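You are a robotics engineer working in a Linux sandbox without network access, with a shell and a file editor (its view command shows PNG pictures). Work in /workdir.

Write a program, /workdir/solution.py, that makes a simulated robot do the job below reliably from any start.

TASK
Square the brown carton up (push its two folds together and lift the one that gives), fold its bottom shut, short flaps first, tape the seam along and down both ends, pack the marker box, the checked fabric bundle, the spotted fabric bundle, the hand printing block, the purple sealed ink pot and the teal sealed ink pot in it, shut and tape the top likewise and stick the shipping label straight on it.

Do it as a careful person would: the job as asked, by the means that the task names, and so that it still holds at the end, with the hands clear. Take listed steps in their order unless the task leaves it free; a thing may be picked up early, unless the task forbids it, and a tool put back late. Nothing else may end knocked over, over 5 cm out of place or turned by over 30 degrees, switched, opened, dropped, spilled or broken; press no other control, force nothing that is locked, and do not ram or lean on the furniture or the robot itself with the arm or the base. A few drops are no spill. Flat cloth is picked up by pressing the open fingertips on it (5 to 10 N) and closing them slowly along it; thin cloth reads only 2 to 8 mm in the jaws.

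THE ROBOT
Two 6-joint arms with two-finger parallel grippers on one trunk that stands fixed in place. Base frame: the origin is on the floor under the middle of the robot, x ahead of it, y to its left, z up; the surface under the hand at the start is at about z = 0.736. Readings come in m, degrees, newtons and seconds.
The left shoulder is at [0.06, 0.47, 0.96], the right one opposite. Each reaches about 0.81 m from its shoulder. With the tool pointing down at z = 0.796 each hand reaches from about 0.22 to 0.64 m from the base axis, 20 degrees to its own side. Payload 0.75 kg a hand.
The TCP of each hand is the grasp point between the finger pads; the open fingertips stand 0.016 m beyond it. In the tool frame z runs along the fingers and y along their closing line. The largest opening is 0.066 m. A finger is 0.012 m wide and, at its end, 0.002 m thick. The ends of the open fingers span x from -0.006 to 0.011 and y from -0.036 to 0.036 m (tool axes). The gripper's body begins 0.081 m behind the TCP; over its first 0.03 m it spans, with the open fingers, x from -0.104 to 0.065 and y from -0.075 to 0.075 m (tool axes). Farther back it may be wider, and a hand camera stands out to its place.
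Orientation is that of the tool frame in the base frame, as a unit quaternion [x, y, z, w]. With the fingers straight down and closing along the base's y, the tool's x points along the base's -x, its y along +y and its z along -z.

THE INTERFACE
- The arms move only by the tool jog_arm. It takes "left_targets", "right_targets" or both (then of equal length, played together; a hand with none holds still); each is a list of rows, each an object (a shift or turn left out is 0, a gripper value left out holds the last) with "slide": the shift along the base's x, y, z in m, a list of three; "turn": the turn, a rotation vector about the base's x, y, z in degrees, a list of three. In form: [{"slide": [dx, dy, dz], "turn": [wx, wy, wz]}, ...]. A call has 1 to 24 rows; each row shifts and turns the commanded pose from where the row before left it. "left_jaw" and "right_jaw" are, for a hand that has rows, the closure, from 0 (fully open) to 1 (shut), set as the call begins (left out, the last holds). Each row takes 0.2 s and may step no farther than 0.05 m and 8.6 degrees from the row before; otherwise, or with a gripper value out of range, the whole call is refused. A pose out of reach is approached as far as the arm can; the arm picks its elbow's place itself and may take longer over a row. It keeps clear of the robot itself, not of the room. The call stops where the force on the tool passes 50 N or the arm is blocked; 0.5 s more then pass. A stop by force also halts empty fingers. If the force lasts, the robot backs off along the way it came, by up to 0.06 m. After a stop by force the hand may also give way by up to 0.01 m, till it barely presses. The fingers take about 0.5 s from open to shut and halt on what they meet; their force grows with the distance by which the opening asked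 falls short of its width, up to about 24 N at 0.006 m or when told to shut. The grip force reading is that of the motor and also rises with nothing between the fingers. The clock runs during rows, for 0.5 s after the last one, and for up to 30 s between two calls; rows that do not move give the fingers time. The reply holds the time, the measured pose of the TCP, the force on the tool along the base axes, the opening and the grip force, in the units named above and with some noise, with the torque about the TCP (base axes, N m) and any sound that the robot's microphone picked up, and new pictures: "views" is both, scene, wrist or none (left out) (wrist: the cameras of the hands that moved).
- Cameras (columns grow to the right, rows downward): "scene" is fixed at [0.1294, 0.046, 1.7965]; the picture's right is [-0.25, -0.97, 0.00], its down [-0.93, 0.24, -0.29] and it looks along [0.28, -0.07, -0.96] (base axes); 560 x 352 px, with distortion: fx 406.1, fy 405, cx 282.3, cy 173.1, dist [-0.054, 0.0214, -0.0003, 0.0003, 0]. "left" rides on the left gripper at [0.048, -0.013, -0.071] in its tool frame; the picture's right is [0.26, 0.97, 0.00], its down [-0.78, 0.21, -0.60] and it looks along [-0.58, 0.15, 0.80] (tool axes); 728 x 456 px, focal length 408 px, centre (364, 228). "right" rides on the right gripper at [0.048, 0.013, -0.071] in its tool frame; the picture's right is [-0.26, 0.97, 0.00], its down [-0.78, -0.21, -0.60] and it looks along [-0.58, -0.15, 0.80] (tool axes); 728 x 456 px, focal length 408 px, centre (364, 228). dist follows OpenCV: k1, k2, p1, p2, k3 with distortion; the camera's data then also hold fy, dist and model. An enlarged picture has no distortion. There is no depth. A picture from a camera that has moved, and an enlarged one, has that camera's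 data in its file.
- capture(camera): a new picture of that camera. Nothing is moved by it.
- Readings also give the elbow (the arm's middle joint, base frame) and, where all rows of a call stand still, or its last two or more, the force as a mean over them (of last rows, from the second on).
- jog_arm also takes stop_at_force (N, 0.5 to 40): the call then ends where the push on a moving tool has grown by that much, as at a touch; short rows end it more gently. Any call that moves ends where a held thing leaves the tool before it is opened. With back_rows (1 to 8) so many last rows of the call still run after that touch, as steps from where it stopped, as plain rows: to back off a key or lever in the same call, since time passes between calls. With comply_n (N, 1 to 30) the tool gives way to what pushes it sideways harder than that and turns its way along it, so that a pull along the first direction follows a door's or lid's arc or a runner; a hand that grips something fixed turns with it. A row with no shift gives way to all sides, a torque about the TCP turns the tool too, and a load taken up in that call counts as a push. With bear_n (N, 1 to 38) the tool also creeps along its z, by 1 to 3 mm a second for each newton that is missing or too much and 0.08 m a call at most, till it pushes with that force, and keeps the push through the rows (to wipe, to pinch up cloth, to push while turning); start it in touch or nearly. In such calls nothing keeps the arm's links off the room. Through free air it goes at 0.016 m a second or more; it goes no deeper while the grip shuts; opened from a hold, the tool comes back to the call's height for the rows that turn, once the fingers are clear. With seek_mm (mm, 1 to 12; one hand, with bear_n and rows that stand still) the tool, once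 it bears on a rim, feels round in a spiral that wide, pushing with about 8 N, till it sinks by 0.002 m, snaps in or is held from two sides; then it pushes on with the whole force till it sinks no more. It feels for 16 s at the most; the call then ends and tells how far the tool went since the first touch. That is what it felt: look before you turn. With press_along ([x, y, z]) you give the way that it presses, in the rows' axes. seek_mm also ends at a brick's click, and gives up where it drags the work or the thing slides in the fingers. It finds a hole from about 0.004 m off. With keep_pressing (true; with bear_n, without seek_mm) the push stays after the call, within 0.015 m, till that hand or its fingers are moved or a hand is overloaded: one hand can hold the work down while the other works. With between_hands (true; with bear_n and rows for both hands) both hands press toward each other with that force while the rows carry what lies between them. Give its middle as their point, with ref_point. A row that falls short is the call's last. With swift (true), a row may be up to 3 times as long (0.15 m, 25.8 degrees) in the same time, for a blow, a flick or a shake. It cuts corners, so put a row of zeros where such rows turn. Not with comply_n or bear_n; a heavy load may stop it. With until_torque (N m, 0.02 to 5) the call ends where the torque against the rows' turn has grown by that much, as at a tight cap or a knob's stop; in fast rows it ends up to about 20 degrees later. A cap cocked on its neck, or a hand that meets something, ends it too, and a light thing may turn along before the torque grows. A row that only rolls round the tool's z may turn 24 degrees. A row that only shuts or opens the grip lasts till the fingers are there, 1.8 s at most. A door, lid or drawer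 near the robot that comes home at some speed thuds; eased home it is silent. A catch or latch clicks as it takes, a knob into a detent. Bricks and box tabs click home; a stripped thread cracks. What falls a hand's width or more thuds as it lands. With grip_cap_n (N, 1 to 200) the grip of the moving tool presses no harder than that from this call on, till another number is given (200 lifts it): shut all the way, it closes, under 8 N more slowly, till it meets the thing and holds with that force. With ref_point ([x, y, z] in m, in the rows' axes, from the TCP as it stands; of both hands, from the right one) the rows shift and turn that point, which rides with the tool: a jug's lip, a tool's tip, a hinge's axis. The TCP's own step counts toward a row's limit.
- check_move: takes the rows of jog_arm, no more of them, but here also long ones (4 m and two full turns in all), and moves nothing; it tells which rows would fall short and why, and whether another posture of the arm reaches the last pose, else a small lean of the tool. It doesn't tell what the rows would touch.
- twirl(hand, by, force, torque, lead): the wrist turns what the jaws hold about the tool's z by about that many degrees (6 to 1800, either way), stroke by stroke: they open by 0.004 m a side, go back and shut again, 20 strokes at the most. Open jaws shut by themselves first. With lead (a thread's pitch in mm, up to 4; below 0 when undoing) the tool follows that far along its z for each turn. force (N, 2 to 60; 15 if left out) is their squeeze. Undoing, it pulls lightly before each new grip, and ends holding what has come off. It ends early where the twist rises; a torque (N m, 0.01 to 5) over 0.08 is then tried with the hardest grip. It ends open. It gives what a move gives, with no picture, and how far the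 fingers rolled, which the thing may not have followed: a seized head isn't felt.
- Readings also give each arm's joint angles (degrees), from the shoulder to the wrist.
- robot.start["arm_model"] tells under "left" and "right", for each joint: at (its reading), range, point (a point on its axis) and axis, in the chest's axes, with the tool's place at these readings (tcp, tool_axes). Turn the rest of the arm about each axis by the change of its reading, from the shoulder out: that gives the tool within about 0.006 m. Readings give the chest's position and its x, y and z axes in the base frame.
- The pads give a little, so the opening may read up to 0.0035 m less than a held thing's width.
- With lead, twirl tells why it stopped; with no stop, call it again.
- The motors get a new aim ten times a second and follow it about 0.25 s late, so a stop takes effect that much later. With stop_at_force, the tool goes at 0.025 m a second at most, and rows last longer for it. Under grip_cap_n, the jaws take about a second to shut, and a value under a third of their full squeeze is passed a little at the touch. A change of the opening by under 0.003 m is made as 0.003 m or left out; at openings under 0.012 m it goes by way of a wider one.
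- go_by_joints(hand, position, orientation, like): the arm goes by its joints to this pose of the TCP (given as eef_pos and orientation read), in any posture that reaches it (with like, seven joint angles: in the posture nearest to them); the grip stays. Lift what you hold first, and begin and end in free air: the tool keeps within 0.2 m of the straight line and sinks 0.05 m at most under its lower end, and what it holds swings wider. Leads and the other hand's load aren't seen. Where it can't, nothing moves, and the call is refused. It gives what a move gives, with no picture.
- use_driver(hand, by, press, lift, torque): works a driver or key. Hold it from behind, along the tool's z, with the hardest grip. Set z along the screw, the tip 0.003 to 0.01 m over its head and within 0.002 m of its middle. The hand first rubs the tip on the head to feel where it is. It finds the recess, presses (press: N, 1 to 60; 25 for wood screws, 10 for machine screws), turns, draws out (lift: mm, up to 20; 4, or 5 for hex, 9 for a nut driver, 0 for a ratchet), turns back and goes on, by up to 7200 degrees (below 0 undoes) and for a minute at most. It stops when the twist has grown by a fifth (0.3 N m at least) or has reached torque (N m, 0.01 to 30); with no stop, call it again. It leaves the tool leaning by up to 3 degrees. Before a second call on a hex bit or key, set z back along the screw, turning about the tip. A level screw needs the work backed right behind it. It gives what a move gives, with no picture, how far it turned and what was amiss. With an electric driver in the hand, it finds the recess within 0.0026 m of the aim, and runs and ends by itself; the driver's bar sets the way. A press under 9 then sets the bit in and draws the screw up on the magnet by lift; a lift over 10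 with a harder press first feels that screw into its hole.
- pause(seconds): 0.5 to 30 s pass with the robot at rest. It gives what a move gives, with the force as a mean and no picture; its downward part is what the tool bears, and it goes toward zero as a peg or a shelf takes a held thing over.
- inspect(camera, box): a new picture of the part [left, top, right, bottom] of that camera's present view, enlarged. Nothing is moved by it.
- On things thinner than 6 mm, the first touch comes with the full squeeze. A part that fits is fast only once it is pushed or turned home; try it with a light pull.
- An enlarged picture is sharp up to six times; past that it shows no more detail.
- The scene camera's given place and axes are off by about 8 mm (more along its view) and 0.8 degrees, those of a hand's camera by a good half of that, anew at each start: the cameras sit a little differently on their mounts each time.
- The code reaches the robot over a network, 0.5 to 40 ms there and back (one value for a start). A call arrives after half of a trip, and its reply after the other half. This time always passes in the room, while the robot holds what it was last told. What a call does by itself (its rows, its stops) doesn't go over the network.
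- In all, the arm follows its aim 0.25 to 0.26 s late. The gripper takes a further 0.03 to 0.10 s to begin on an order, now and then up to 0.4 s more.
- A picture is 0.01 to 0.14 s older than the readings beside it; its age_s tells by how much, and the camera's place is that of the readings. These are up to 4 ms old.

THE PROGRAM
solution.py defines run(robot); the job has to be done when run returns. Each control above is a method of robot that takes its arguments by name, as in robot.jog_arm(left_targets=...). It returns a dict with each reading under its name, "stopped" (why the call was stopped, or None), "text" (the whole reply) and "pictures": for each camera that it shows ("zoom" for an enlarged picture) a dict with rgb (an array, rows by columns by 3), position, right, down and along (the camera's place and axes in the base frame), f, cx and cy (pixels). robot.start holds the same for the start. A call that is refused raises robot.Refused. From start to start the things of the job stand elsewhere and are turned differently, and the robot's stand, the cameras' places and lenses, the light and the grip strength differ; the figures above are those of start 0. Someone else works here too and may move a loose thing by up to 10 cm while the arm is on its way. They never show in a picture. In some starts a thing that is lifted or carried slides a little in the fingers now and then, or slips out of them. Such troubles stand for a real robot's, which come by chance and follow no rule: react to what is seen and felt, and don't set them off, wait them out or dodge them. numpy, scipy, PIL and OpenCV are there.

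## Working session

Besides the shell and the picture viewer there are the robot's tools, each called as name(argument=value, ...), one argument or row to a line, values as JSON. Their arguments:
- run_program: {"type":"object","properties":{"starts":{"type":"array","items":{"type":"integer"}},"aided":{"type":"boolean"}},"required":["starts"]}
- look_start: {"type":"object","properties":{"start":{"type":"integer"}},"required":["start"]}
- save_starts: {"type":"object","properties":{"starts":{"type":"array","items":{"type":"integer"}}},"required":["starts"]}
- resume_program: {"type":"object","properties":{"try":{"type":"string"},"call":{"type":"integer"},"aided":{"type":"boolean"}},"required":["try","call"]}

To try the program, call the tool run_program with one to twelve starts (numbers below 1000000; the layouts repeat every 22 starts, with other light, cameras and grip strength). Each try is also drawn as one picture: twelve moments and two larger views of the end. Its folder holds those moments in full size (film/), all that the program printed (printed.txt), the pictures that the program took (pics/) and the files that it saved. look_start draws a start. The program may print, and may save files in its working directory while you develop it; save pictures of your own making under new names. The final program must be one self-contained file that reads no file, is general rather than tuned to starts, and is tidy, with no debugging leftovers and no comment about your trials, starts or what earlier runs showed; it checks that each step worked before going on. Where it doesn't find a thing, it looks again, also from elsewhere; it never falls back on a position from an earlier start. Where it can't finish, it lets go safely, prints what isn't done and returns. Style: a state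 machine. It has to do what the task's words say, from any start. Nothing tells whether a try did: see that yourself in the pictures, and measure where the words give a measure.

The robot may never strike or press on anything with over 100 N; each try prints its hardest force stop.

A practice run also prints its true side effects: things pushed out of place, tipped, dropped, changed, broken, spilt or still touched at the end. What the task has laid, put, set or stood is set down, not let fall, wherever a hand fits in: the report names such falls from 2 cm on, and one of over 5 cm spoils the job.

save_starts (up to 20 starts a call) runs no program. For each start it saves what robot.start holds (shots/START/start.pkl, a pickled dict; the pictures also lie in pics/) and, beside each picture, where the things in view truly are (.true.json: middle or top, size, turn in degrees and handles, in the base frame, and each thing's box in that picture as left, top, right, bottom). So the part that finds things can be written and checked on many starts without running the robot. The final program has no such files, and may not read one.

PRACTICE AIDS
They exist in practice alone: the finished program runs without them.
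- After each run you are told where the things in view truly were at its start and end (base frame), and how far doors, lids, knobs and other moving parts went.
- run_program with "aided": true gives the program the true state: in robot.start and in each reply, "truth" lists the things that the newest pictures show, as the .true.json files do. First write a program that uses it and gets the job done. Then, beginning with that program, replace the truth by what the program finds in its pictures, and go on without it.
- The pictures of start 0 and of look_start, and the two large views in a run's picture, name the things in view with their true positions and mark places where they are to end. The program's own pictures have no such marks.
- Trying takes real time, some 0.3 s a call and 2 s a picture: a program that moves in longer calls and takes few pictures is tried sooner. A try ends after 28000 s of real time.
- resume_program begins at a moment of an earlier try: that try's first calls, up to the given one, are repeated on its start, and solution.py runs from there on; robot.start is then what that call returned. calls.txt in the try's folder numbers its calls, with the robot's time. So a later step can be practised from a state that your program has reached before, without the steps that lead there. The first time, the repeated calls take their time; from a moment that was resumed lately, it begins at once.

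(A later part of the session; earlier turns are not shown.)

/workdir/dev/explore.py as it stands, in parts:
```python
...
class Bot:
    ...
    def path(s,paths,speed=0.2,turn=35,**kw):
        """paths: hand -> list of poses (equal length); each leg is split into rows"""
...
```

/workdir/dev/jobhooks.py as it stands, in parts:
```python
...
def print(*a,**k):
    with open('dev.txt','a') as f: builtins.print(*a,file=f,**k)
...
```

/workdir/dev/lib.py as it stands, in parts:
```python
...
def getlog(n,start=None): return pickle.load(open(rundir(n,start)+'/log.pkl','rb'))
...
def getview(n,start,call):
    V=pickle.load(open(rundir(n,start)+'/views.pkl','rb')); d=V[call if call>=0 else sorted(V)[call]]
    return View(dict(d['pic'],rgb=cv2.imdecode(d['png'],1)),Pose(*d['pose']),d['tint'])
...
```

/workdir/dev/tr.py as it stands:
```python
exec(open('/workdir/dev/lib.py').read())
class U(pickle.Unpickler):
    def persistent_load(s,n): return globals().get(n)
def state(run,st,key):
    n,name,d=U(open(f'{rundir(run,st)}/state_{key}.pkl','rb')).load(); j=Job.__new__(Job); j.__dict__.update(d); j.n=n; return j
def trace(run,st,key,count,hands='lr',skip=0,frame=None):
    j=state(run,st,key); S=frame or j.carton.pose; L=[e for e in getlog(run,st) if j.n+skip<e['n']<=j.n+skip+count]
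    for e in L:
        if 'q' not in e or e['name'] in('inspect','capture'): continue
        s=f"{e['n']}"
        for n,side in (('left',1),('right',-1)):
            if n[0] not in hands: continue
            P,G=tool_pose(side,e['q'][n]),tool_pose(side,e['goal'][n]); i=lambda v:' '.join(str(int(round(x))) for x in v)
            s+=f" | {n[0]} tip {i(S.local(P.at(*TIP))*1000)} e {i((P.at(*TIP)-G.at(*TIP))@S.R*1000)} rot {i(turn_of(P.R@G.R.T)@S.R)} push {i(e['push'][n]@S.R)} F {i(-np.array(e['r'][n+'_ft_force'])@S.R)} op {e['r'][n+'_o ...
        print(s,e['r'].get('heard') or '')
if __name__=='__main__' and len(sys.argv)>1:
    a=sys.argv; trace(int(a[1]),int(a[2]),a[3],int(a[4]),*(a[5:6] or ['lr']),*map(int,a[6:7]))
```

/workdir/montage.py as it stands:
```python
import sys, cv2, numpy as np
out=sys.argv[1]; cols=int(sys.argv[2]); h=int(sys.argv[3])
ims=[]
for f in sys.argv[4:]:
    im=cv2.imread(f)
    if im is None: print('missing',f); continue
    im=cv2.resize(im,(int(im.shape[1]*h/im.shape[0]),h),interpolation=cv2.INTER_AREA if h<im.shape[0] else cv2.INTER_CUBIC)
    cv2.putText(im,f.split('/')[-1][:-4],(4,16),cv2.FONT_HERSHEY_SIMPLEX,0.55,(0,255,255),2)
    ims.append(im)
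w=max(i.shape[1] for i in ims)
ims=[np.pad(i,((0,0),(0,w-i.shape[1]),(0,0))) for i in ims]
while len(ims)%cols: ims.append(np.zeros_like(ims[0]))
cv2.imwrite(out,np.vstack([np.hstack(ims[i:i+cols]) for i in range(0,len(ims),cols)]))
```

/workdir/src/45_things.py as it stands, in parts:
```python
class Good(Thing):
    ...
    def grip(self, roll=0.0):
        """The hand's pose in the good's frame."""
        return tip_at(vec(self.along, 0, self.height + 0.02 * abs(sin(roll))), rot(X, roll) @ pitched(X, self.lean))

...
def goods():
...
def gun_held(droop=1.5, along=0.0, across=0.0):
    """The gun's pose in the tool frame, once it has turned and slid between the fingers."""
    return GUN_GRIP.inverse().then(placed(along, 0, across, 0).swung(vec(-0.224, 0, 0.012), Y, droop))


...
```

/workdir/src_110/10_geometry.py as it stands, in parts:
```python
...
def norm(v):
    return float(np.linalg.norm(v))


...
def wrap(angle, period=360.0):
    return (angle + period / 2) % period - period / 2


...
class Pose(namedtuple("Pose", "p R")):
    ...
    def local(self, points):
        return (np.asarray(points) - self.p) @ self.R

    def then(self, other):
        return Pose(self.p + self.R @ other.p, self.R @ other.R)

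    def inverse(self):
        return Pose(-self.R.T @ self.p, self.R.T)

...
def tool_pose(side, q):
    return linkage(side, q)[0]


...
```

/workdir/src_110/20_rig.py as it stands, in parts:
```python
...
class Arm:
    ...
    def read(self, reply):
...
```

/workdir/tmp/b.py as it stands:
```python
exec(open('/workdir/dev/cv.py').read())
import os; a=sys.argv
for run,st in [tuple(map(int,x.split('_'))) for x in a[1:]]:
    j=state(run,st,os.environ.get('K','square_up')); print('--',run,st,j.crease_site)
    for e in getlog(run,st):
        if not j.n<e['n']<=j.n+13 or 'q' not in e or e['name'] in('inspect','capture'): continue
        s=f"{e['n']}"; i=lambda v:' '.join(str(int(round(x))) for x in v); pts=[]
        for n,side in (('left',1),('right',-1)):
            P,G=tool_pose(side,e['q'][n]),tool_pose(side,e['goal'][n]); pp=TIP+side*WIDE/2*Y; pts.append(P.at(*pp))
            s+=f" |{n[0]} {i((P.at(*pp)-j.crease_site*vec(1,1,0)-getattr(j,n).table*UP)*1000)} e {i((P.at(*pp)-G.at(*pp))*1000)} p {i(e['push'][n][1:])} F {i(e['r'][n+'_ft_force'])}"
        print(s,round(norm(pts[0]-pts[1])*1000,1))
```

```bash
cd /workdir && cat > tmp/gf.py <<'E'
exec(open('/workdir/dev/cv.py').read())
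import os,glob
for d in sorted(glob.glob('/workdir/runs/11[04]_start*')):
    run,st=os.path.basename(d).split('_start'); run,st=int(run),int(st)
    try: j=state(run,st,'stow_good')
    except Exception: continue
    print(run,st,' '.join(f"{e['r']['left_opening']*1000:.1f}/{e['r']['left_grip_force']:.0f}" for e in getlog(run,st) if j.n-3<=e['n']<=j.n+14 and 'left_opening' in e['r'] and e['name']=='jog_arm'))
E
python3 tmp/gf.py; grep -l "crack" runs/*/dev.txt; grep -l "broken" runs/*/*.txt | head; grep -n "^36[0-9]\|^37[0-6]" runs/114_start16/calls.txt | cut -c1-150 | head -20
```

```text
110 0 65.5/0 43.5/9 43.5/9 43.5/9 43.5/9 43.5/10 43.5/9 43.5/9 43.5/9 43.5/8 43.5/9 43.5/9 43.5/9 43.5/9 43.5/9 54.4/0 54.4/0
110 11 64.8/0 45.6/9 45.6/8 45.6/9 45.6/8 45.6/8 45.6/8 45.6/8 45.6/8 45.6/9 45.6/8 45.6/9 45.6/8 45.6/8 45.6/8 53.6/0 53.6/0
110 17 65.5/0 44.4/8 44.4/9 44.4/7 44.4/8 44.4/8 44.4/8 44.4/8 44.4/8 44.4/8 44.4/8 44.4/9 44.4/8 44.4/8 44.4/8 44.4/8 54.4/0
110 4 64.9/0 44.2/8 44.2/8 44.2/8 44.2/8 44.2/8 44.2/8 44.2/8 44.2/8 44.2/8 44.2/8 44.2/8 54.3/0 54.3/0 0.0/25 65.5/0 65.5/0
114 10 66.0/0 44.2/10 44.2/9 44.2/10 44.2/10 44.2/9 44.2/9 44.2/9 44.2/9 44.2/10 44.2/9 44.2/9 44.2/9 44.2/9 44.2/9 54.2/0 54.2/0
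114 13 64.7/0 45.6/8 45.6/8 45.6/8 45.6/8 45.6/8 45.6/8 45.6/8 45.6/8 45.6/8 45.6/8 45.6/8 45.6/9 45.6/8 44.1/9 53.8/0 53.8/0
114 14 64.9/0 43.5/7 43.5/8 43.5/8 43.5/8 43.5/8 43.5/8 43.5/8 43.5/8 43.5/8 43.5/8 43.5/8 43.5/8 43.5/8 43.5/8 43.5/8 53.7/0
114 16 65.6/0 45.2/8 42.4/9 42.0/8 42.0/8 42.0/7 42.0/8 42.0/8 42.0/7 42.0/8 42.0/8 42.0/8 41.6/9 41.2/8 40.8/8 40.8/8 54.0/0
114 18 65.1/0 44.1/10 44.1/10 44.1/10 44.1/10 44.1/10 44.1/9 44.1/10 44.1/10 44.1/10 44.1/10 44.1/10 44.1/10 44.1/10 44.1/9 54.0/0 54.0/0
114 19 64.9/0 44.9/8 45.2/8 45.2/8 44.9/8 44.9/8 44.9/8 44.9/8 44.9/8 44.9/8 44.9/8 44.9/8 45.2/9 45.2/8 54.1/0 54.1/0 0.3/0
114 3 65.7/0 43.9/7 43.9/8 43.9/8 43.9/8 43.9/8 43.9/8 43.9/8 43.9/8 43.9/8 43.9/8 43.9/8 43.9/8 43.9/7 54.0/0 54.0/0 0.6/0
114 7 65.3/1 45.9/8 45.6/9 45.6/9 45.6/9 45.6/9 45.6/9 45.6/9 45.6/9 45.6/9 45.6/9 45.6/10 45.6/9 45.4/9 45.4/9 45.2/8 54.2/0
runs/114_start16/dev.txt
360:360 540.0 s jog_arm
361:361 541.6 s jog_arm
362:362 544.0 s jog_arm
363:363 547.5 s jog_arm
364:364 547.5 s inspect
365:365 550.2 s jog_arm
366:366 551.0 s jog_arm
367:367 551.7 s jog_arm
368:368 552.5 s jog_arm
369:369 553.8 s jog_arm
370:370 555.0 s jog_arm
371:371 556.1 s jog_arm
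372:372 557.6 s jog_arm
373:373 558.8 s jog_arm
374:374 560.0 s jog_arm
375:375 560.7 s jog_arm
376:376 562.1 s jog_arm
```

```bash
cd /workdir && cat dev/cv.py | head -40; cat > tmp/a.py <<'E'
exec(open('/workdir/dev/cv.py').read())
for run,st in ((114,16),(114,19),(114,7),(114,13),(114,3)):
    j=state(run,st,'stow_good')
    L=getlog(run,st)
    for e in L:
        if j.n-12<e['n']<=j.n+20 and e['r'].get('truth'):
            for t in e['r']['truth']:
                if t['name']=='marker box':
                    P=tool_pose(1,e['q']['left']); G=P.then(j.goods[0].grip().inverse())
                    print(st,e['n'],e['name'],(G.local(t['centre'])*1000).round(),round(wrap(t['yaw']-G.yaw,90)),t.get('tilt'),t.get('size'))
    cv2.imwrite(f'/workdir/tmp/a{st}.png',getview(run,st,j.n+2).rgb[:,:,::-1])
E
python3 tmp/a.py; python3 montage.py tmp/m.png 2 500 tmp/a16.png tmp/a19.png
```

```text
exec(open('/workdir/dev/tr.py').read().replace("__name__=='__main__'","False"))
def hand_parts(op,skip=0.0):
    P={}
    for s in (1,-1):
        pts=[]
        for d in (skip,0.06,0.065,0.09):
            w,t=np.interp(d,[0,0.065],[0.006,0.027]),np.interp(d,[0,0.06],[0.002,0.027])
            pts+=[(0.0025*(1-d/0.09)+x,s*(op/2+y),d) for x in (-w,w) for y in (0,t)]
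        P['f+' if s>0 else 'f-']=pts
    P['rail']=brick((-0.018,-0.075,0.09),(0.018,0.075,0.114)); P['cam']=brick((0.03,-0.026,0.086),(0.064,0.026,0.108))
    P['block']=[(x,y,d) for x,d in ((-0.106,0.112),(-0.115,0.133),(-0.075,0.152),(-0.03,0.125),(-0.03,0.15)) for y in (-0.024,0.024)]
    P['wrist']=brick((-0.038,-0.032,0.114),(0.03,0.032,0.24))
    return {k:np.array(v,float)*vec(1,1,-1)+TIP*UP for k,v in P.items()}
_c=np.array([heading(a) for a in range(0,360,3)]); _r=np.random.default_rng(0).normal(size=(500,3))
DIRS=np.vstack([_c,_c[:,[2,0,1]],_c[:,[1,2,0]],_r/np.linalg.norm(_r,axis=1)[:,None]])
def cgap(A,B,R=np.eye(3)):
    U=DIRS@R.T; return ((A@U.T).min(0)-(B@U.T).max(0)).max()
def carton_parts(c,folds):
    P={}
    for n,f,a in zip('LRBF',c.flaps,folds):
        ax=lambda a:np.column_stack([f.axis,f.outward(a),np.cross(f.axis,f.outward(a))])
        if a is not None: P[n]=(f.sheet(a,FLAP),ax(a))
        P[n+'w']=(f.sheet(0,-c.pose.local(f.hinge)[2]),ax(0))
    return P
def worst(pose,op,parts,skip=0.02,ignore=()):
    H={k:pose.points(v) for k,v in hand_parts(op,skip).items()}; best=(9,'')
    for n,(B,R) in parts.items():
        U=DIRS@R.T; m=(B@U.T).max(0)
        for k,A in H.items():
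            if k+n in ignore or k[0]+n in ignore: continue
            g=((A@U.T).min(0)-m).max()
            if g<best[0]: best=(g,k+n)
    return best
def w(*a,**k): g,n=worst(*a,**k); return f'{g*1000:.0f}{n}'
16 351 inspect [ 481. -251. -134.] -6 0 [0.11, 0.045, 0.02]
16 352 inspect [ 481. -251. -134.] -6 0 [0.11, 0.045, 0.02]
16 353 jog_arm [  14.   27. -234.] 0 0 [0.11, 0.045, 0.02]
16 354 jog_arm [  2.  -5. -39.] 0 0 [0.11, 0.045, 0.02]
16 355 jog_arm [  1.  -6. -38.] -1 0 [0.11, 0.045, 0.02]
16 356 capture [  1.  -6. -38.] -1 0 [0.11, 0.045, 0.02]
16 357 jog_arm [ -0.  -5. -21.] -1 0 [0.11, 0.045, 0.02]
16 358 jog_arm [-1.  1. -5.] -1 0 [0.11, 0.045, 0.02]
16 359 jog_arm [-0. -2.  6.] -1 0 [0.11, 0.045, 0.02]
16 360 jog_arm [ 0. -1.  6.] -2 0 [0.11, 0.045, 0.02]
16 361 jog_arm [-4.  1. -6.] 7 31 [0.11, 0.045, 0.02]
16 362 jog_arm [-4.  1. -7.] 8 31 [0.11, 0.045, 0.02]
16 363 jog_arm [-5.  2. -7.] 3 18 [0.11, 0.045, 0.02]
16 364 inspect [-5.  2. -7.] 3 18 [0.11, 0.045, 0.02]
16 365 jog_arm [-4.  1. -7.] 14 36 [0.11, 0.045, 0.02]
16 366 jog_arm [-4.  1. -7.] 14 36 [0.11, 0.045, 0.02]
16 367 jog_arm [-4.  1. -7.] 14 36 [0.11, 0.045, 0.02]
16 368 jog_arm [-4.  1. -7.] 14 36 [0.11, 0.045, 0.02]
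16 369 jog_arm [-4.  0. -7.] 14 36 [0.11, 0.045, 0.02]
16 370 jog_arm [-4.  1. -7.] 14 36 [0.11, 0.045, 0.02]
16 371 jog_arm [-5.  1. -7.] 14 36 [0.11, 0.045, 0.02]
16 372 jog_arm [-2. -0. -5.] 10 30 [0.11, 0.045, 0.02]
16 373 jog_arm [0. 0. 3.] 2 21 [0.11, 0.045, 0.02]
16 374 jog_arm [1. 0. 4.] 0 20 [0.11, 0.045, 0.02]
16 375 jog_arm [ 1. -0.  5.] 0 20 [0.11, 0.045, 0.02]
16 376 jog_arm [2. 4. 2.] 1 0 [0.11, 0.045, 0.02]
16 377 jog_arm [  38.   37. -223.] 3 0 [0.11, 0.045, 0.02]
16 378 jog_arm [  40.   40. -222.] 3 0 [0.11, 0.045, 0.02]
16 379 jog_arm [  40.   40. -222.] 3 0 [0.11, 0.045, 0.02]
16 380 jog_arm [ 285. -577. -220.] 5 0 [0.11, 0.045, 0.02]
16 381 inspect [ 285. -577. -220.] 5 0 [0.11, 0.045, 0.02]
16 382 inspect [ 285. -577. -220.] 5 0 [0.11, 0.045, 0.02]
19 359 jog_arm [ -8.  -6. -36.] 0 0 [0.11, 0.045, 0.02]
19 360 jog_arm [-10.  -8. -36.] 1 0 [0.11, 0.045, 0.02]
19 361 jog_arm [-11.  -7. -36.] 1 0 [0.11, 0.045, 0.02]
19 362 jog_arm [ -9.  -6. -36.] 0 0 [0.11, 0.045, 0.02]
19 363 capture [ -9.  -6. -36.] 0 0 [0.11, 0.045, 0.02]
19 364 jog_arm [ -7.  -5. -20.] 0 0 [0.11, 0.045, 0.02]
19 365 jog_arm [-8. -1. -4.] 0 0 [0.11, 0.045, 0.02]
19 366 jog_arm [-9. -0. 10.] 1 0 [0.11, 0.045, 0.02]
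19 367 jog_arm [-10.  -6.   7.] 0 0 [0.11, 0.045, 0.02]
19 368 jog_arm [-9. -4.  7.] -1 0 [0.11, 0.045, 0.02]
19 369 jog_arm [-9. -4.  7.] -1 1 [0.11, 0.045, 0.02]
19 370 jog_arm [-9. -4.  7.] -1 0 [0.11, 0.045, 0.02]
19 371 jog_arm [-7.  0.  8.] -2 13 [0.11, 0.045, 0.02]
19 372 inspect [-7.  0.  8.] -1 13 [0.11, 0.045, 0.02]
19 373 jog_arm [-7.  1.  7.] -1 16 [0.11, 0.045, 0.02]
19 374 jog_arm [-8.  1.  7.] -1 16 [0.11, 0.045, 0.02]
19 375 jog_arm [-7.  1.  7.] -1 16 [0.11, 0.045, 0.02]
19 376 jog_arm [-8.  1.  7.] -1 16 [0.11, 0.045, 0.02]
19 377 jog_arm [-7.  1.  6.] -1 16 [0.11, 0.045, 0.02]
19 378 jog_arm [-8.  1.  6.] -1 16 [0.11, 0.045, 0.02]
19 379 jog_arm [-8.  1.  7.] -1 16 [0.11, 0.045, 0.02]
19 380 jog_arm [-7.  1.  7.] -1 16 [0.11, 0.045, 0.02]
19 381 jog_arm [-8.  1.  7.] -2 16 [0.11, 0.045, 0.02]
19 382 jog_arm [-6.  4.  4.] -1 0 [0.11, 0.045, 0.02]
19 383 jog_arm [  28.   37. -223.] 1 0 [0.11, 0.045, 0.02]
19 384 jog_arm [  30.   41. -223.] 1 0 [0.11, 0.045, 0.02]
19 385 jog_arm [  29.   40. -223.] 1 0 [0.11, 0.045, 0.02]
19 386 jog_arm [ 287. -566. -209.] 2 0 [0.11, 0.045, 0.02]
19 387 inspect [ 287. -566. -209.] 2 0 [0.11, 0.045, 0.02]
19 388 inspect [ 287. -566. -209.] 2 0 [0.11, 0.045, 0.02]
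19 389 inspect [ 287. -566. -209.] 2 0 [0.11, 0.045, 0.02]
19 390 inspect [ 287. -566. -209.] 2 0 [0.11, 0.045, 0.02]
7 357 jog_arm [  15.   30. -235.] 0 0 [0.11, 0.045, 0.02]
7 358 jog_arm [ -0.   0. -40.] 0 0 [0.11, 0.045, 0.02]
7 359 jog_arm [ -1.  -3. -39.] 0 0 [0.11, 0.045, 0.02]
7 360 jog_arm [  1.  -4. -38.] 0 0 [0.11, 0.045, 0.02]
7 361 jog_arm [ -0.  -3. -36.] 0 0 [0.11, 0.045, 0.02]
7 362 capture [ -0.  -3. -36.] 0 0 [0.11, 0.045, 0.02]
7 363 jog_arm [  1.  -1. -19.] 0 0 [0.11, 0.045, 0.02]
7 364 jog_arm [ 1.  2. -4.] 0 0 [0.11, 0.045, 0.02]
7 365 jog_arm [0. 3. 7.] 0 0 [0.11, 0.045, 0.02]
7 366 jog_arm [0. 3. 8.] 0 0 [0.11, 0.045, 0.02]
7 367 jog_arm [-0.  5.  3.] 6 14 [0.11, 0.045, 0.02]
7 368 jog_arm [-1.  5.  3.] 6 14 [0.11, 0.045, 0.02]
7 369 jog_arm [-2.  4.  4.] 3 5 [0.11, 0.045, 0.02]
7 370 inspect [-2.  4.  4.] 3 5 [0.11, 0.045, 0.02]
7 371 jog_arm [-1.  3.  3.] 8 20 [0.11, 0.045, 0.02]
7 372 jog_arm [-1.  4.  2.] 8 20 [0.11, 0.045, 0.02]
7 373 jog_arm [-2.  3.  2.] 9 20 [0.11, 0.045, 0.02]
7 374 jog_arm [-1.  3.  3.] 8 20 [0.11, 0.045, 0.02]
7 375 jog_arm [-2.  4.  3.] 8 20 [0.11, 0.045, 0.02]
7 376 jog_arm [-1.  3.  3.] 8 20 [0.11, 0.045, 0.02]
7 377 jog_arm [-2.  4.  3.] 8 20 [0.11, 0.045, 0.02]
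7 378 jog_arm [-2.  3.  3.] 8 20 [0.11, 0.045, 0.02]
7 379 jog_arm [-1.  3.  4.] 7 19 [0.11, 0.045, 0.02]
7 380 jog_arm [-1.  2.  8.] 0 15 [0.11, 0.045, 0.02]
7 381 jog_arm [-1.  1.  9.] -1 15 [0.11, 0.045, 0.02]
7 382 jog_arm [-1.  3.  3.] -1 0 [0.11, 0.045, 0.02]
7 383 jog_arm [  32.   33. -224.] 0 0 [0.11, 0.045, 0.02]
7 384 jog_arm [  32.   38. -224.] 0 0 [0.11, 0.045, 0.02]
7 385 jog_arm [  32.   40. -224.] 0 0 [0.11, 0.045, 0.02]
7 386 jog_arm [ 289. -573. -212.] 1 0 [0.11, 0.045, 0.02]
7 387 inspect [ 289. -573. -212.] 1 0 [0.11, 0.045, 0.02]
7 388 inspect [ 289. -573. -212.] 1 0 [0.11, 0.045, 0.02]
13 355 jog_arm [ -6.   1. -39.] -1 0 [0.11, 0.045, 0.02]
13 356 jog_arm [ -7.   3. -38.] -2 0 [0.11, 0.045, 0.02]
13 357 jog_arm [ -4.   2. -39.] -2 0 [0.11, 0.045, 0.02]
13 358 jog_arm [ -2.   3. -38.] -1 0 [0.11, 0.045, 0.02]
13 359 capture [ -2.   3. -38.] -1 0 [0.11, 0.045, 0.02]
13 360 jog_arm [ -3.   2. -22.] -1 0 [0.11, 0.045, 0.02]
13 361 jog_arm [-3. -2. -4.] -1 0 [0.11, 0.045, 0.02]
13 362 jog_arm [-3. -1.  7.] -1 0 [0.11, 0.045, 0.02]
13 363 jog_arm [-5. -2.  6.] -1 0 [0.11, 0.045, 0.02]
13 364 jog_arm [-7. -2.  6.] 0 0 [0.11, 0.045, 0.02]
13 365 jog_arm [-7. -2.  7.] -1 1 [0.11, 0.045, 0.02]
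13 366 jog_arm [-6. -2.  6.] 0 0 [0.11, 0.045, 0.02]
13 367 jog_arm [-3. -4.  6.] -1 9 [0.11, 0.045, 0.02]
13 368 jog_arm [-0. -4.  7.] 0 14 [0.11, 0.045, 0.02]
13 369 inspect [-0. -4.  7.] 0 14 [0.11, 0.045, 0.02]
13 370 jog_arm [-0. -4.  8.] -1 29 [0.11, 0.045, 0.02]
13 371 jog_arm [-0. -5.  9.] 0 29 [0.11, 0.045, 0.02]
13 372 jog_arm [-0. -4.  8.] 0 29 [0.11, 0.045, 0.02]
13 373 jog_arm [-0. -4.  8.] 0 29 [0.11, 0.045, 0.02]
13 374 jog_arm [ 1. -4.  8.] -1 29 [0.11, 0.045, 0.02]
13 375 jog_arm [-0. -4.  9.] -1 29 [0.11, 0.045, 0.02]
13 376 jog_arm [-1. -4.  8.] -1 29 [0.11, 0.045, 0.02]
13 377 jog_arm [ 0. -4.  9.] 0 29 [0.11, 0.045, 0.02]
13 378 jog_arm [ 1. -5. 12.] 0 21 [0.11, 0.045, 0.02]
13 379 jog_arm [ 1. -5.  3.] 2 0 [0.11, 0.045, 0.02]
13 380 jog_arm [  36.   30. -220.] 2 0 [0.11, 0.045, 0.02]
13 381 jog_arm [  37.   32. -220.] 2 0 [0.11, 0.045, 0.02]
13 382 jog_arm [  37.   32. -221.] 3 0 [0.11, 0.045, 0.02]
13 383 jog_arm [ 311. -554. -197.] 4 0 [0.11, 0.045, 0.02]
13 384 inspect [ 311. -554. -197.] 4 0 [0.11, 0.045, 0.02]
13 385 inspect [ 311. -554. -197.] 4 0 [0.11, 0.045, 0.02]
13 386 inspect [ 311. -554. -197.] 4 0 [0.11, 0.045, 0.02]Traceback (most recent call last):
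  File "/workdir/tmp/a.py", line 11, in <module>
    cv2.imwrite(f'/workdir/tmp/a{st}.png',getview(run,st,j.n+2).rgb[:,:,::-1])
                                          ~~~~~~~^^^^^^^^^^^^^^
  File "<string>", line 20, in getview
KeyError: 368
```

View /workdir/tmp/m.png

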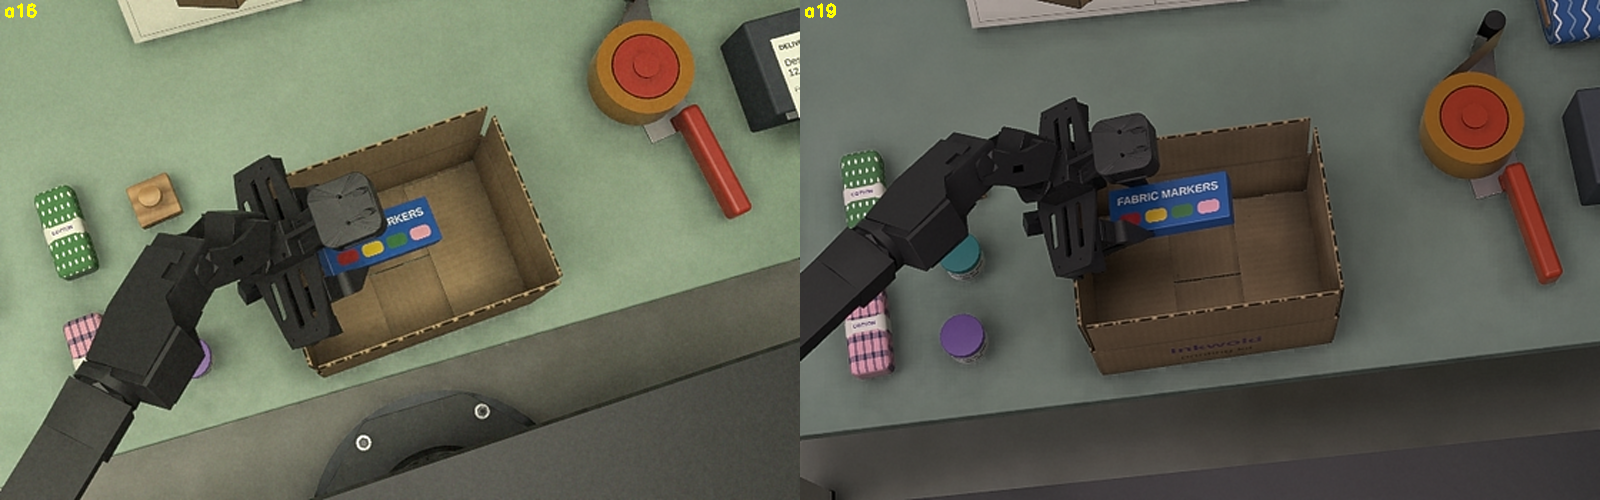

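```bash
cd /workdir && sed -n 126,171p runs/114_start14/dev.txt | cut -c1-150; cat > tmp/a.py <<'E'
exec(open('/workdir/dev/cv.py').read())
run,st,key,cnt=int(sys.argv[1]),int(sys.argv[2]),sys.argv[3],int(sys.argv[4])
j=state(run,st,key); last=None
for e in getlog(run,st):
    if j.n-3<e['n']<=j.n+cnt and e['r'].get('truth') and 'right_opening' in e['r']:
        for t in e['r']['truth']:
            if t['name']=='red tape gun':
                P=tool_pose(-1,e['q']['right']); G=P.then(gun_held())
                v=((G.local(t['centre'])-(-0.1415,0.0505,-0.002))*1000).round()
                if last is None or norm(v-last)>2.5 or e['r'].get('heard')=='thud': print(e['n'],e['name'],v,t.get('tilt'),e['r']['right_opening'],np.round(t['centre'],3),e['q']['right'].round()); last=v
E
python3 tmp/a.py 114 14 tape_near_end1 90
```

```text
== 623 take_gun1 t=928 k=0.62
    tape g scene [-6.  3.] 0 hand [-9.  1.] 1 sh 0.76
== 637 tape_near_end1 t=948 k=0.62
   gun err [-1. -6. -1.] 81
   near end rips 2 snaps 0 calls 8 [  -1. -135.   -9.]
== 652 tape_seam1 t=968 k=0.62
   near half rips 7 snaps 0 calls 14 [-3. 14. 10.]
      lid l lag [ 1. -4.  2.]
   far half rips 5 snaps 0 calls 13 [  2. 116.  15.]
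== 691 tape_far_end1 t=1015 k=0.62
   far end rips 3 snaps 0 calls 7 [ -2. 140. -40.]
       
== 703 put_gun_back1 t=1033 k=0.62
708 STOPPED stopped in row 7 (right hand): the held thing left the tool; the commanded pose is now the measured 
708 NOTE heard: thud
put_gun_back: stopped in row 7 (right hand): the held thing left the tool; the commanded pose is now the measured one
== 708 review_flaps t=1047 k=0.62
      card 0.96 table 0.029   718  seen [ 0.405 -0.031] 53 th 90/None err [ 8. -7.  2.] -0.4 t90 
      site off 10 2
== 718 steady_lid t=1062 k=0.62
      lid l lag [ 2. -1.  2.]
== 721 take_gun2 t=1070 k=0.62
take_gun: the right arm cannot take the posture [  30.   80.   12.   31.  120. -132.]
== 725 review_flaps1 t=1076 k=0.62
      lid l lag [ 2. -1.  2.]
      card 0.94 table 0.022   733  seen [ 0.407 -0.03 ] 53 th 90/89 err [ 9. -4.  2.] -0.0 t90 
      site off 11 2
== 733 take_gun3 t=1089 k=0.62
737 NOTE right hand out of reach, approached as far as the arm can: row 6 (row 6: the arm would meet the robot's body; short by 0.02 m and 2.0 degrees
take_gun: a pose was out of reach
== 737 review_flaps2 t=1096 k=0.62
745 NOTE right hand out of reach, approached as far as the arm can: row 1 (row 1: the arm can't take that pose from this posture; short by 0.0 m and 4
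review_flaps: a pose was out of reach
== 745 review_flaps3 t=1110 k=0.62
      card 0.96 table 0.031   752  seen [ 0.406 -0.03 ] 54 th 90/None err [ 7. -4.  1.] 0.6 t90 
      site off 11 3
    cc [ 0.8  0.4 -0.7]
      card 0.96 table 0.033   768  seen [ 0.408 -0.04 ] 52 th 90/None err [ 7. -4.  2.] 0.5 t90 
== 768 steady_lid1 t=1146 k=0.62
      lid l lag [ 3. -1.  2.]
== 771 take_gun4 t=1154 k=0.62
776 STOPPED stopped in row 1 (right hand): the force on the tool passed its limit at 54 N (the readings are from
take_gun: stopped in row 1 (right hand): the force on the tool passed its limit at 54 N (the readings are from after the stop); the commanded pose is 
== 776 give_up t=1161 k=0.62
       
Not done: fold and tape its top; stick the label on
635 jog_arm [-8.  3.  2.] 6 0.0218 [ 0.579 -0.276  0.763] [ 28.  40. 107.  77. -23. -50.]
639 go_by_joints [-9.  1. -1.] 68 0.0218 [ 0.622 -0.148  1.104] [28. 18. 87. 69. 12.  6.]
640 jog_arm [-2. -6.  3.] 81 0.0218 [ 0.594 -0.156  0.993] [ 27.  29.  65.  22.  47. 147.]
673 jog_arm [ 2. -6.  5.] 99 0.0218 [ 0.417 -0.072  1.013] [ 48.   4. 107.  17.   9. 159.]
692 jog_arm [-3. -2.  7.] 88 0.0218 [0.235 0.105 0.959] [ 92.  47.  57. 111. -70.  39.]
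701 jog_arm [-1. -4.  7.] 88 0.0218 [0.28  0.07  1.011] [ 82.  27.  72. 128. -53.  41.]
706 jog_arm [-2. -2.  2.] 69 0.0218 [ 0.552 -0.138  1.106] [ 47.  14.  87. 120. -35. -22.]
707 jog_arm [-2.  3.  3.] 36 0.0218 [ 0.63  -0.253  1.096] [ 29.  12.  98.  94. -23. -66.]
708 jog_arm [  44.  116. -233.] 175 0.0 [ 0.731 -0.116  0.758] [ 29.  22. 103.  91. -23. -65.]
711 jog_arm [  41.  113. -236.] 176 0.016 [ 0.73  -0.117  0.757] [ 29.  22. 103.  93. -23. -66.]
712 jog_arm [  75.  108. -298.] 176 0.016 [ 0.73  -0.116  0.757] [ 32.  10. 111. 100. -27. -72.]
713 jog_arm [  56.   93. -385.] 175 0.016 [ 0.73  -0.115  0.758] [  32.    3.  101.  127.  -33. -104.]
```

```bash
cd /workdir && grep -H "^[a-z_]*: .*left the tool" runs/*/dev.txt | cut -c1-70 | sed 's/runs.//; s/.dev.txt//'; echo; grep -c "== .* tape_near_end" runs/*/dev.txt | awk -F: '{s+=$2} END {print s}'; grep -H "thud" runs/1[01]*/dev.txt | sed 's/runs.//; s/.dev.txt//; s/ NOTE heard//' | tr '\n' ';'; ls runs/114_start14/pics | tail -8;  ls runs/114_start14/ | grep png
```

```text
102_start4:tape_seam: stopped in row 1 (left hand): the h
110_start17:take_good: stopped in row 5 (left hand): the 
114_start14:put_gun_back: stopped in row 7 (right hand): 
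114_start15:stand_up: stopped in row 6 (right hand): the 

42
102_start11:94: thud;102_start13:96: thud;102_start3:94: thud;110_start11:94: thud;114_start14:708: thud;114_start15:89: thud;114_start15:163: thud;114_start15:212: thud;114_start15:266: thud;114_start15:301: thud;826_zoom.json
826_zoom.png
830_zoom.json
830_zoom.png
831_zoom.json
831_zoom.png
847_zoom.json
847_zoom.png
film.png
s199_fold_back.png
s280_tape_far_end.png
s356_let_go.png
s623_fold_back1.png
s703_tape_far_end1.png
s789_give_up.png
```

View /workdir/runs/114_start14/film.png

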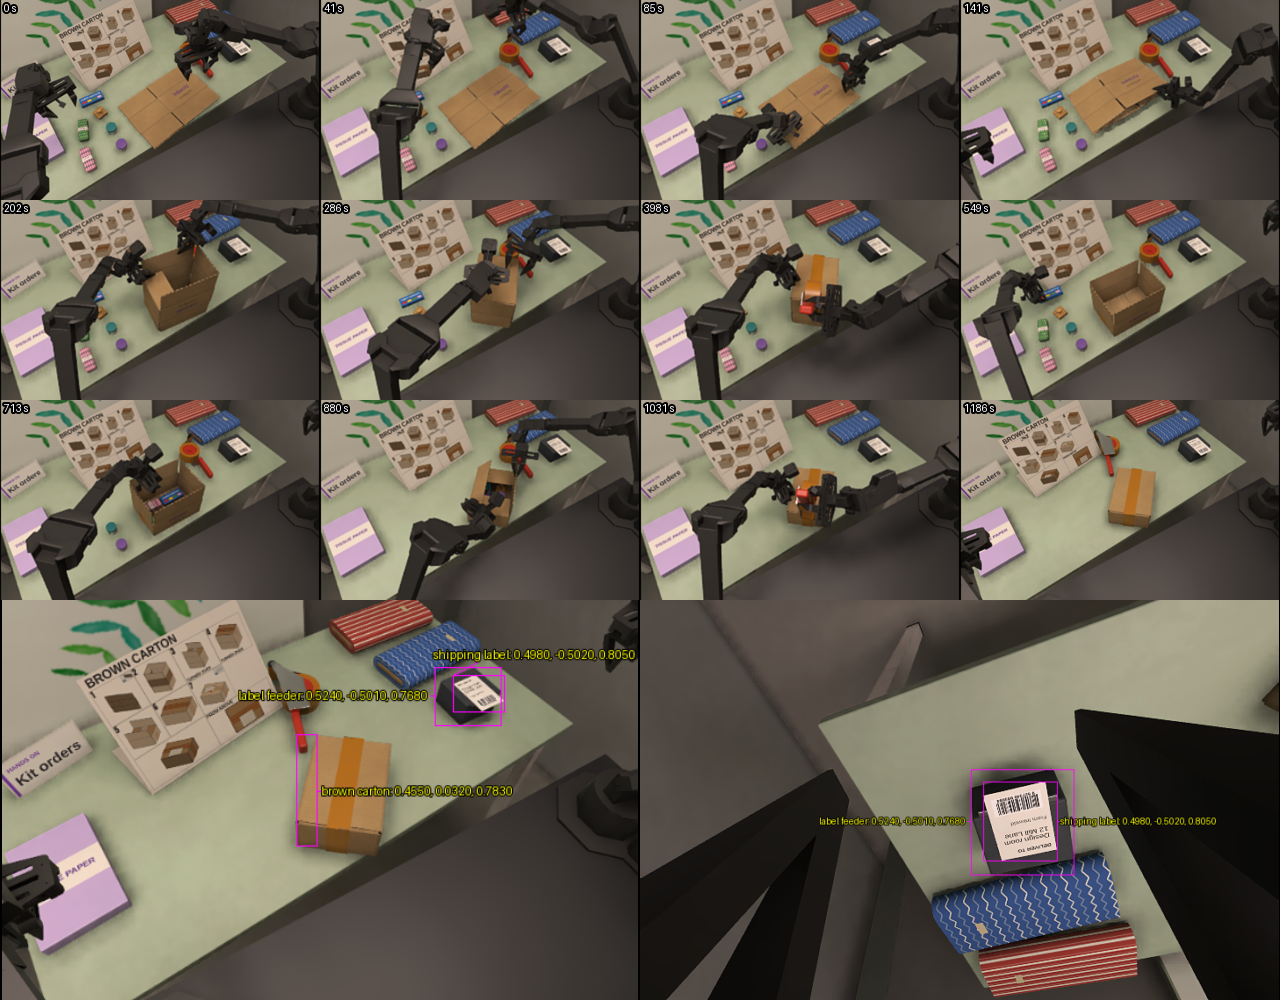

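```bash
cd /workdir && cat > tmp/c.py <<'E'
exec(open('/workdir/dev/cv.py').read())
L=getlog(114,14)
for e in L:
    if e['n'] in (283,284,285,706,707,708):
        r=e['r']; print(e['n'],e['name'],len(e['kw'].get('right_targets',[])),r['clock'],r['right_ft_force'],r['right_ft_torque'],r['right_grip_force'],e['q']['right'].round(),tool_pose(-1,e['q']['right']).then(gun_held()).p.round(3))
        if e['n']==708: print(r['text'][:420])
L=getlog(110,17)
for e in L:
    if e['r'].get('stopped'): print(e['n'],e['r']['clock'],e['r']['left_eef_pos'],[ (x['n'],x['r'].get('left_opening'),x['r'].get('left_eef_pos')) for x in L if e['n']-3<x['n']<e['n']])
E
python3 tmp/c.py; sed -n 1,30p runs/114_start15/dev.txt | cut -c1-140; python3 tmp/b.py 114_15 | cut -c1-130
```

```text
283 jog_arm 13 411.5 [10.5, 12.2, -2.1] [0.24, 0.34, -0.07] 33.0 [ 46.  13.  80. 124. -40. -29.] [ 0.654 -0.248  1.071]
284 jog_arm 12 414.4 [14.2, 8.7, -6.6] [0.01, 0.21, -0.33] 33.1 [ 28.  12.  98.  92. -22. -66.] [ 0.759 -0.328  1.139]
285 jog_arm 13 417.7 [0.4, 0.5, -0.8] [0.03, 0.25, 0.17] 33.3 [ 28.  33. 109.  92. -21. -66.] [ 0.723 -0.347  0.798]
706 jog_arm 13 1042.1 [9.4, 11.6, -1.9] [0.14, 0.44, -0.29] 32.9 [ 47.  14.  87. 120. -35. -22.] [ 0.648 -0.222  1.023]
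707 jog_arm 12 1045.0 [14.4, 9.1, -6.4] [0.03, 0.27, -0.32] 33.2 [ 29.  12.  98.  94. -23. -66.] [ 0.757 -0.328  1.136]
708 jog_arm 13 1047.4 [2.7, 0.4, 1.1] [0.22, 0.15, 0.2] 24.8 [ 29.  22. 103.  91. -23. -65.] [ 0.758 -0.323  0.979]
clock: 1047.4
left_eef_pos: [0.2288, 0.531, 1.0971]
left_orientation: [0.041, 0.998, 0.046, -0.033]
left_ft_force: [-0.6, -0.3, -0.8]
left_ft_torque: [-0.05, 0.04, -0.01]
left_opening: 0.0
left_grip_force: 23.7
left_joint angles: [-13.1, -32.2, 0.0, 112.6, -6.2, 101.9, -18.9]
left_elbow: [-0.0469, 0.445, 1.2461]
right_eef_pos: [0.5869, -0.255, 0.9372]
right_orientation: [0.062, 0.872, 0.061, 0.481]
right_ft_force: [2
478 712.4 [0.5747, 0.1494, 0.8187] [(476, 0.0444, [0.5743, 0.1467, 0.7737]), (477, 0.0248, [0.5762, 0.1456, 0.7752])]
== 0 get_ready t=0 k=1.10
      card 0.97 table 0.008   42  seen [ 0.595 -0.094] -5 th 2/None err [-1. -1.  1.] 1.1 t0 
== 42 take_stock t=66 k=1.10
== 58 line_up t=66 k=1.10
      card 0.97 table 0.009   59  seen [ 0.595 -0.094] -5 th 2/None err [-1. -1.  1.] 1.1 t0 
    cc [ 0.3  2.3 -0.3]
   table seen 0.7365 felt 0.7354 0.7357 edge 0.285 -6
== 72 square_up t=95 k=1.10
89 NOTE heard: thud
      card 0.97 table 0.010   92  seen [ 0.606 -0.091] 0 th 14/None err [ 0. -2.  0.] 0.2 t0 
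== 92 stand_up t=119 k=1.10
    cc [-0.3  0.5  0.1]
107 STOPPED stopped in row 6 (right hand): the held thing left the tool; the commanded pose is now the measured 
stand_up: stopped in row 6 (right hand): the held thing left the tool; the commanded pose is now the measured one
== 107 review_tube t=144 k=1.10
      card 0.97 table 0.007== 115 line_up1 t=156 k=1.10
      card 0.98 table 0.004   116  seen [ 0.715 -0.043] 1 th 2/None err [  7.  -1. -17.] 0.1 t6 
    cc [-0.8 -0.5 -0.1]
   table seen 0.7356 felt 0.7353 0.7372 edge 0.285 -6
== 132 square_up1 t=182 k=1.10
      card 0.97 table 0.010   150  seen [ 0.617 -0.045] 5 th 13/None err [ 2. -1. -5.] 0.5 t4 
== 150 stand_up1 t=204 k=1.10
    cc [-0.  -0.3  0.1]
stand_up: the right hand does not hold the flap
== 158 review_tube1 t=216 k=1.10
163 NOTE heard: thud
      card 0.97 table 0.006== 168 line_up2 t=231 k=1.10
      card 0.97 table 0.007   169  seen [ 0.582 -0.103] 1 th 2/None err [ 1. -2. -3.] 0.6 t3 
    cc [0.1 1.9 0. ]
   table seen 0.7363 felt 0.7355 0.7356 edge 0.285 -6
-- 114 15 [ 0.35   -0.11    0.0035]
73 |l 1 245 1 e 1 0 -1 p 0 0 F -6 6 4 |r 0 -175 6 e 0 0 -1 p 0 0 F -8 -3 4 419.3
74 |l -1 244 2 e -1 -1 0 p 0 0 F 9 -10 -6 |r 0 -174 6 e 0 0 -1 p 0 0 F -8 -4 3 418.5
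75 |l 0 240 2 e 0 0 0 p 0 0 F -7 9 2 |r 0 -171 5 e 0 -2 -1 p 0 0 F -7 -5 4 411.7
76 |l 0 240 3 e 0 0 1 p -5 0 F -8 15 3 |r 0 -171 5 e 0 -1 -1 p 5 0 F -6 -9 4 411.2
77 |l 0 240 2 e 0 0 0 p -9 0 F -7 19 2 |r 0 -171 5 e 0 -1 -1 p 9 0 F -6 -13 4 410.9
78 |l 1 242 27 e 1 3 -3 p -9 0 F 11 2 -10 |r 3 -169 33 e 3 -2 -1 p 9 0 F 10 -6 -6 410.7
79 |l 0 242 27 e 0 3 -3 p -14 0 F 7 9 -9 |r 2 -169 33 e 2 -2 -1 p 14 0 F 4 -13 -8 410.6
80 |l 0 242 27 e 0 3 -3 p -18 0 F 5 13 -8 |r 1 -169 33 e 1 -2 -1 p 18 0 F 8 -16 -8 410.5
81 |l 0 242 27 e 0 4 -3 p -22 0 F 3 19 -10 |r 1 -168 33 e 1 -2 -1 p 22 0 F 5 -21 -7 410.5
82 |l -1 240 28 e -1 1 -2 p -25 0 F 6 20 -8 |r 1 -166 34 e 1 0 0 p 25 0 F 4 -24 -4 406.0
83 |l -1 240 28 e -1 1 -1 p -12 0 F 8 3 -8 |r 1 -166 34 e 1 0 0 p 12 0 F 2 -9 -7 406.2
84 |l -1 237 39 e -1 0 -1 p -10 0 F 10 3 -7 |r 4 -166 41 e 4 0 1 p 10 0 F 10 -6 -5 403.1
85 |l 0 235 54 e 0 0 -1 p -8 0 F 9 0 -6 |r 4 -161 57 e 4 1 2 p 8 0 F 9 -5 -5 395.7
```

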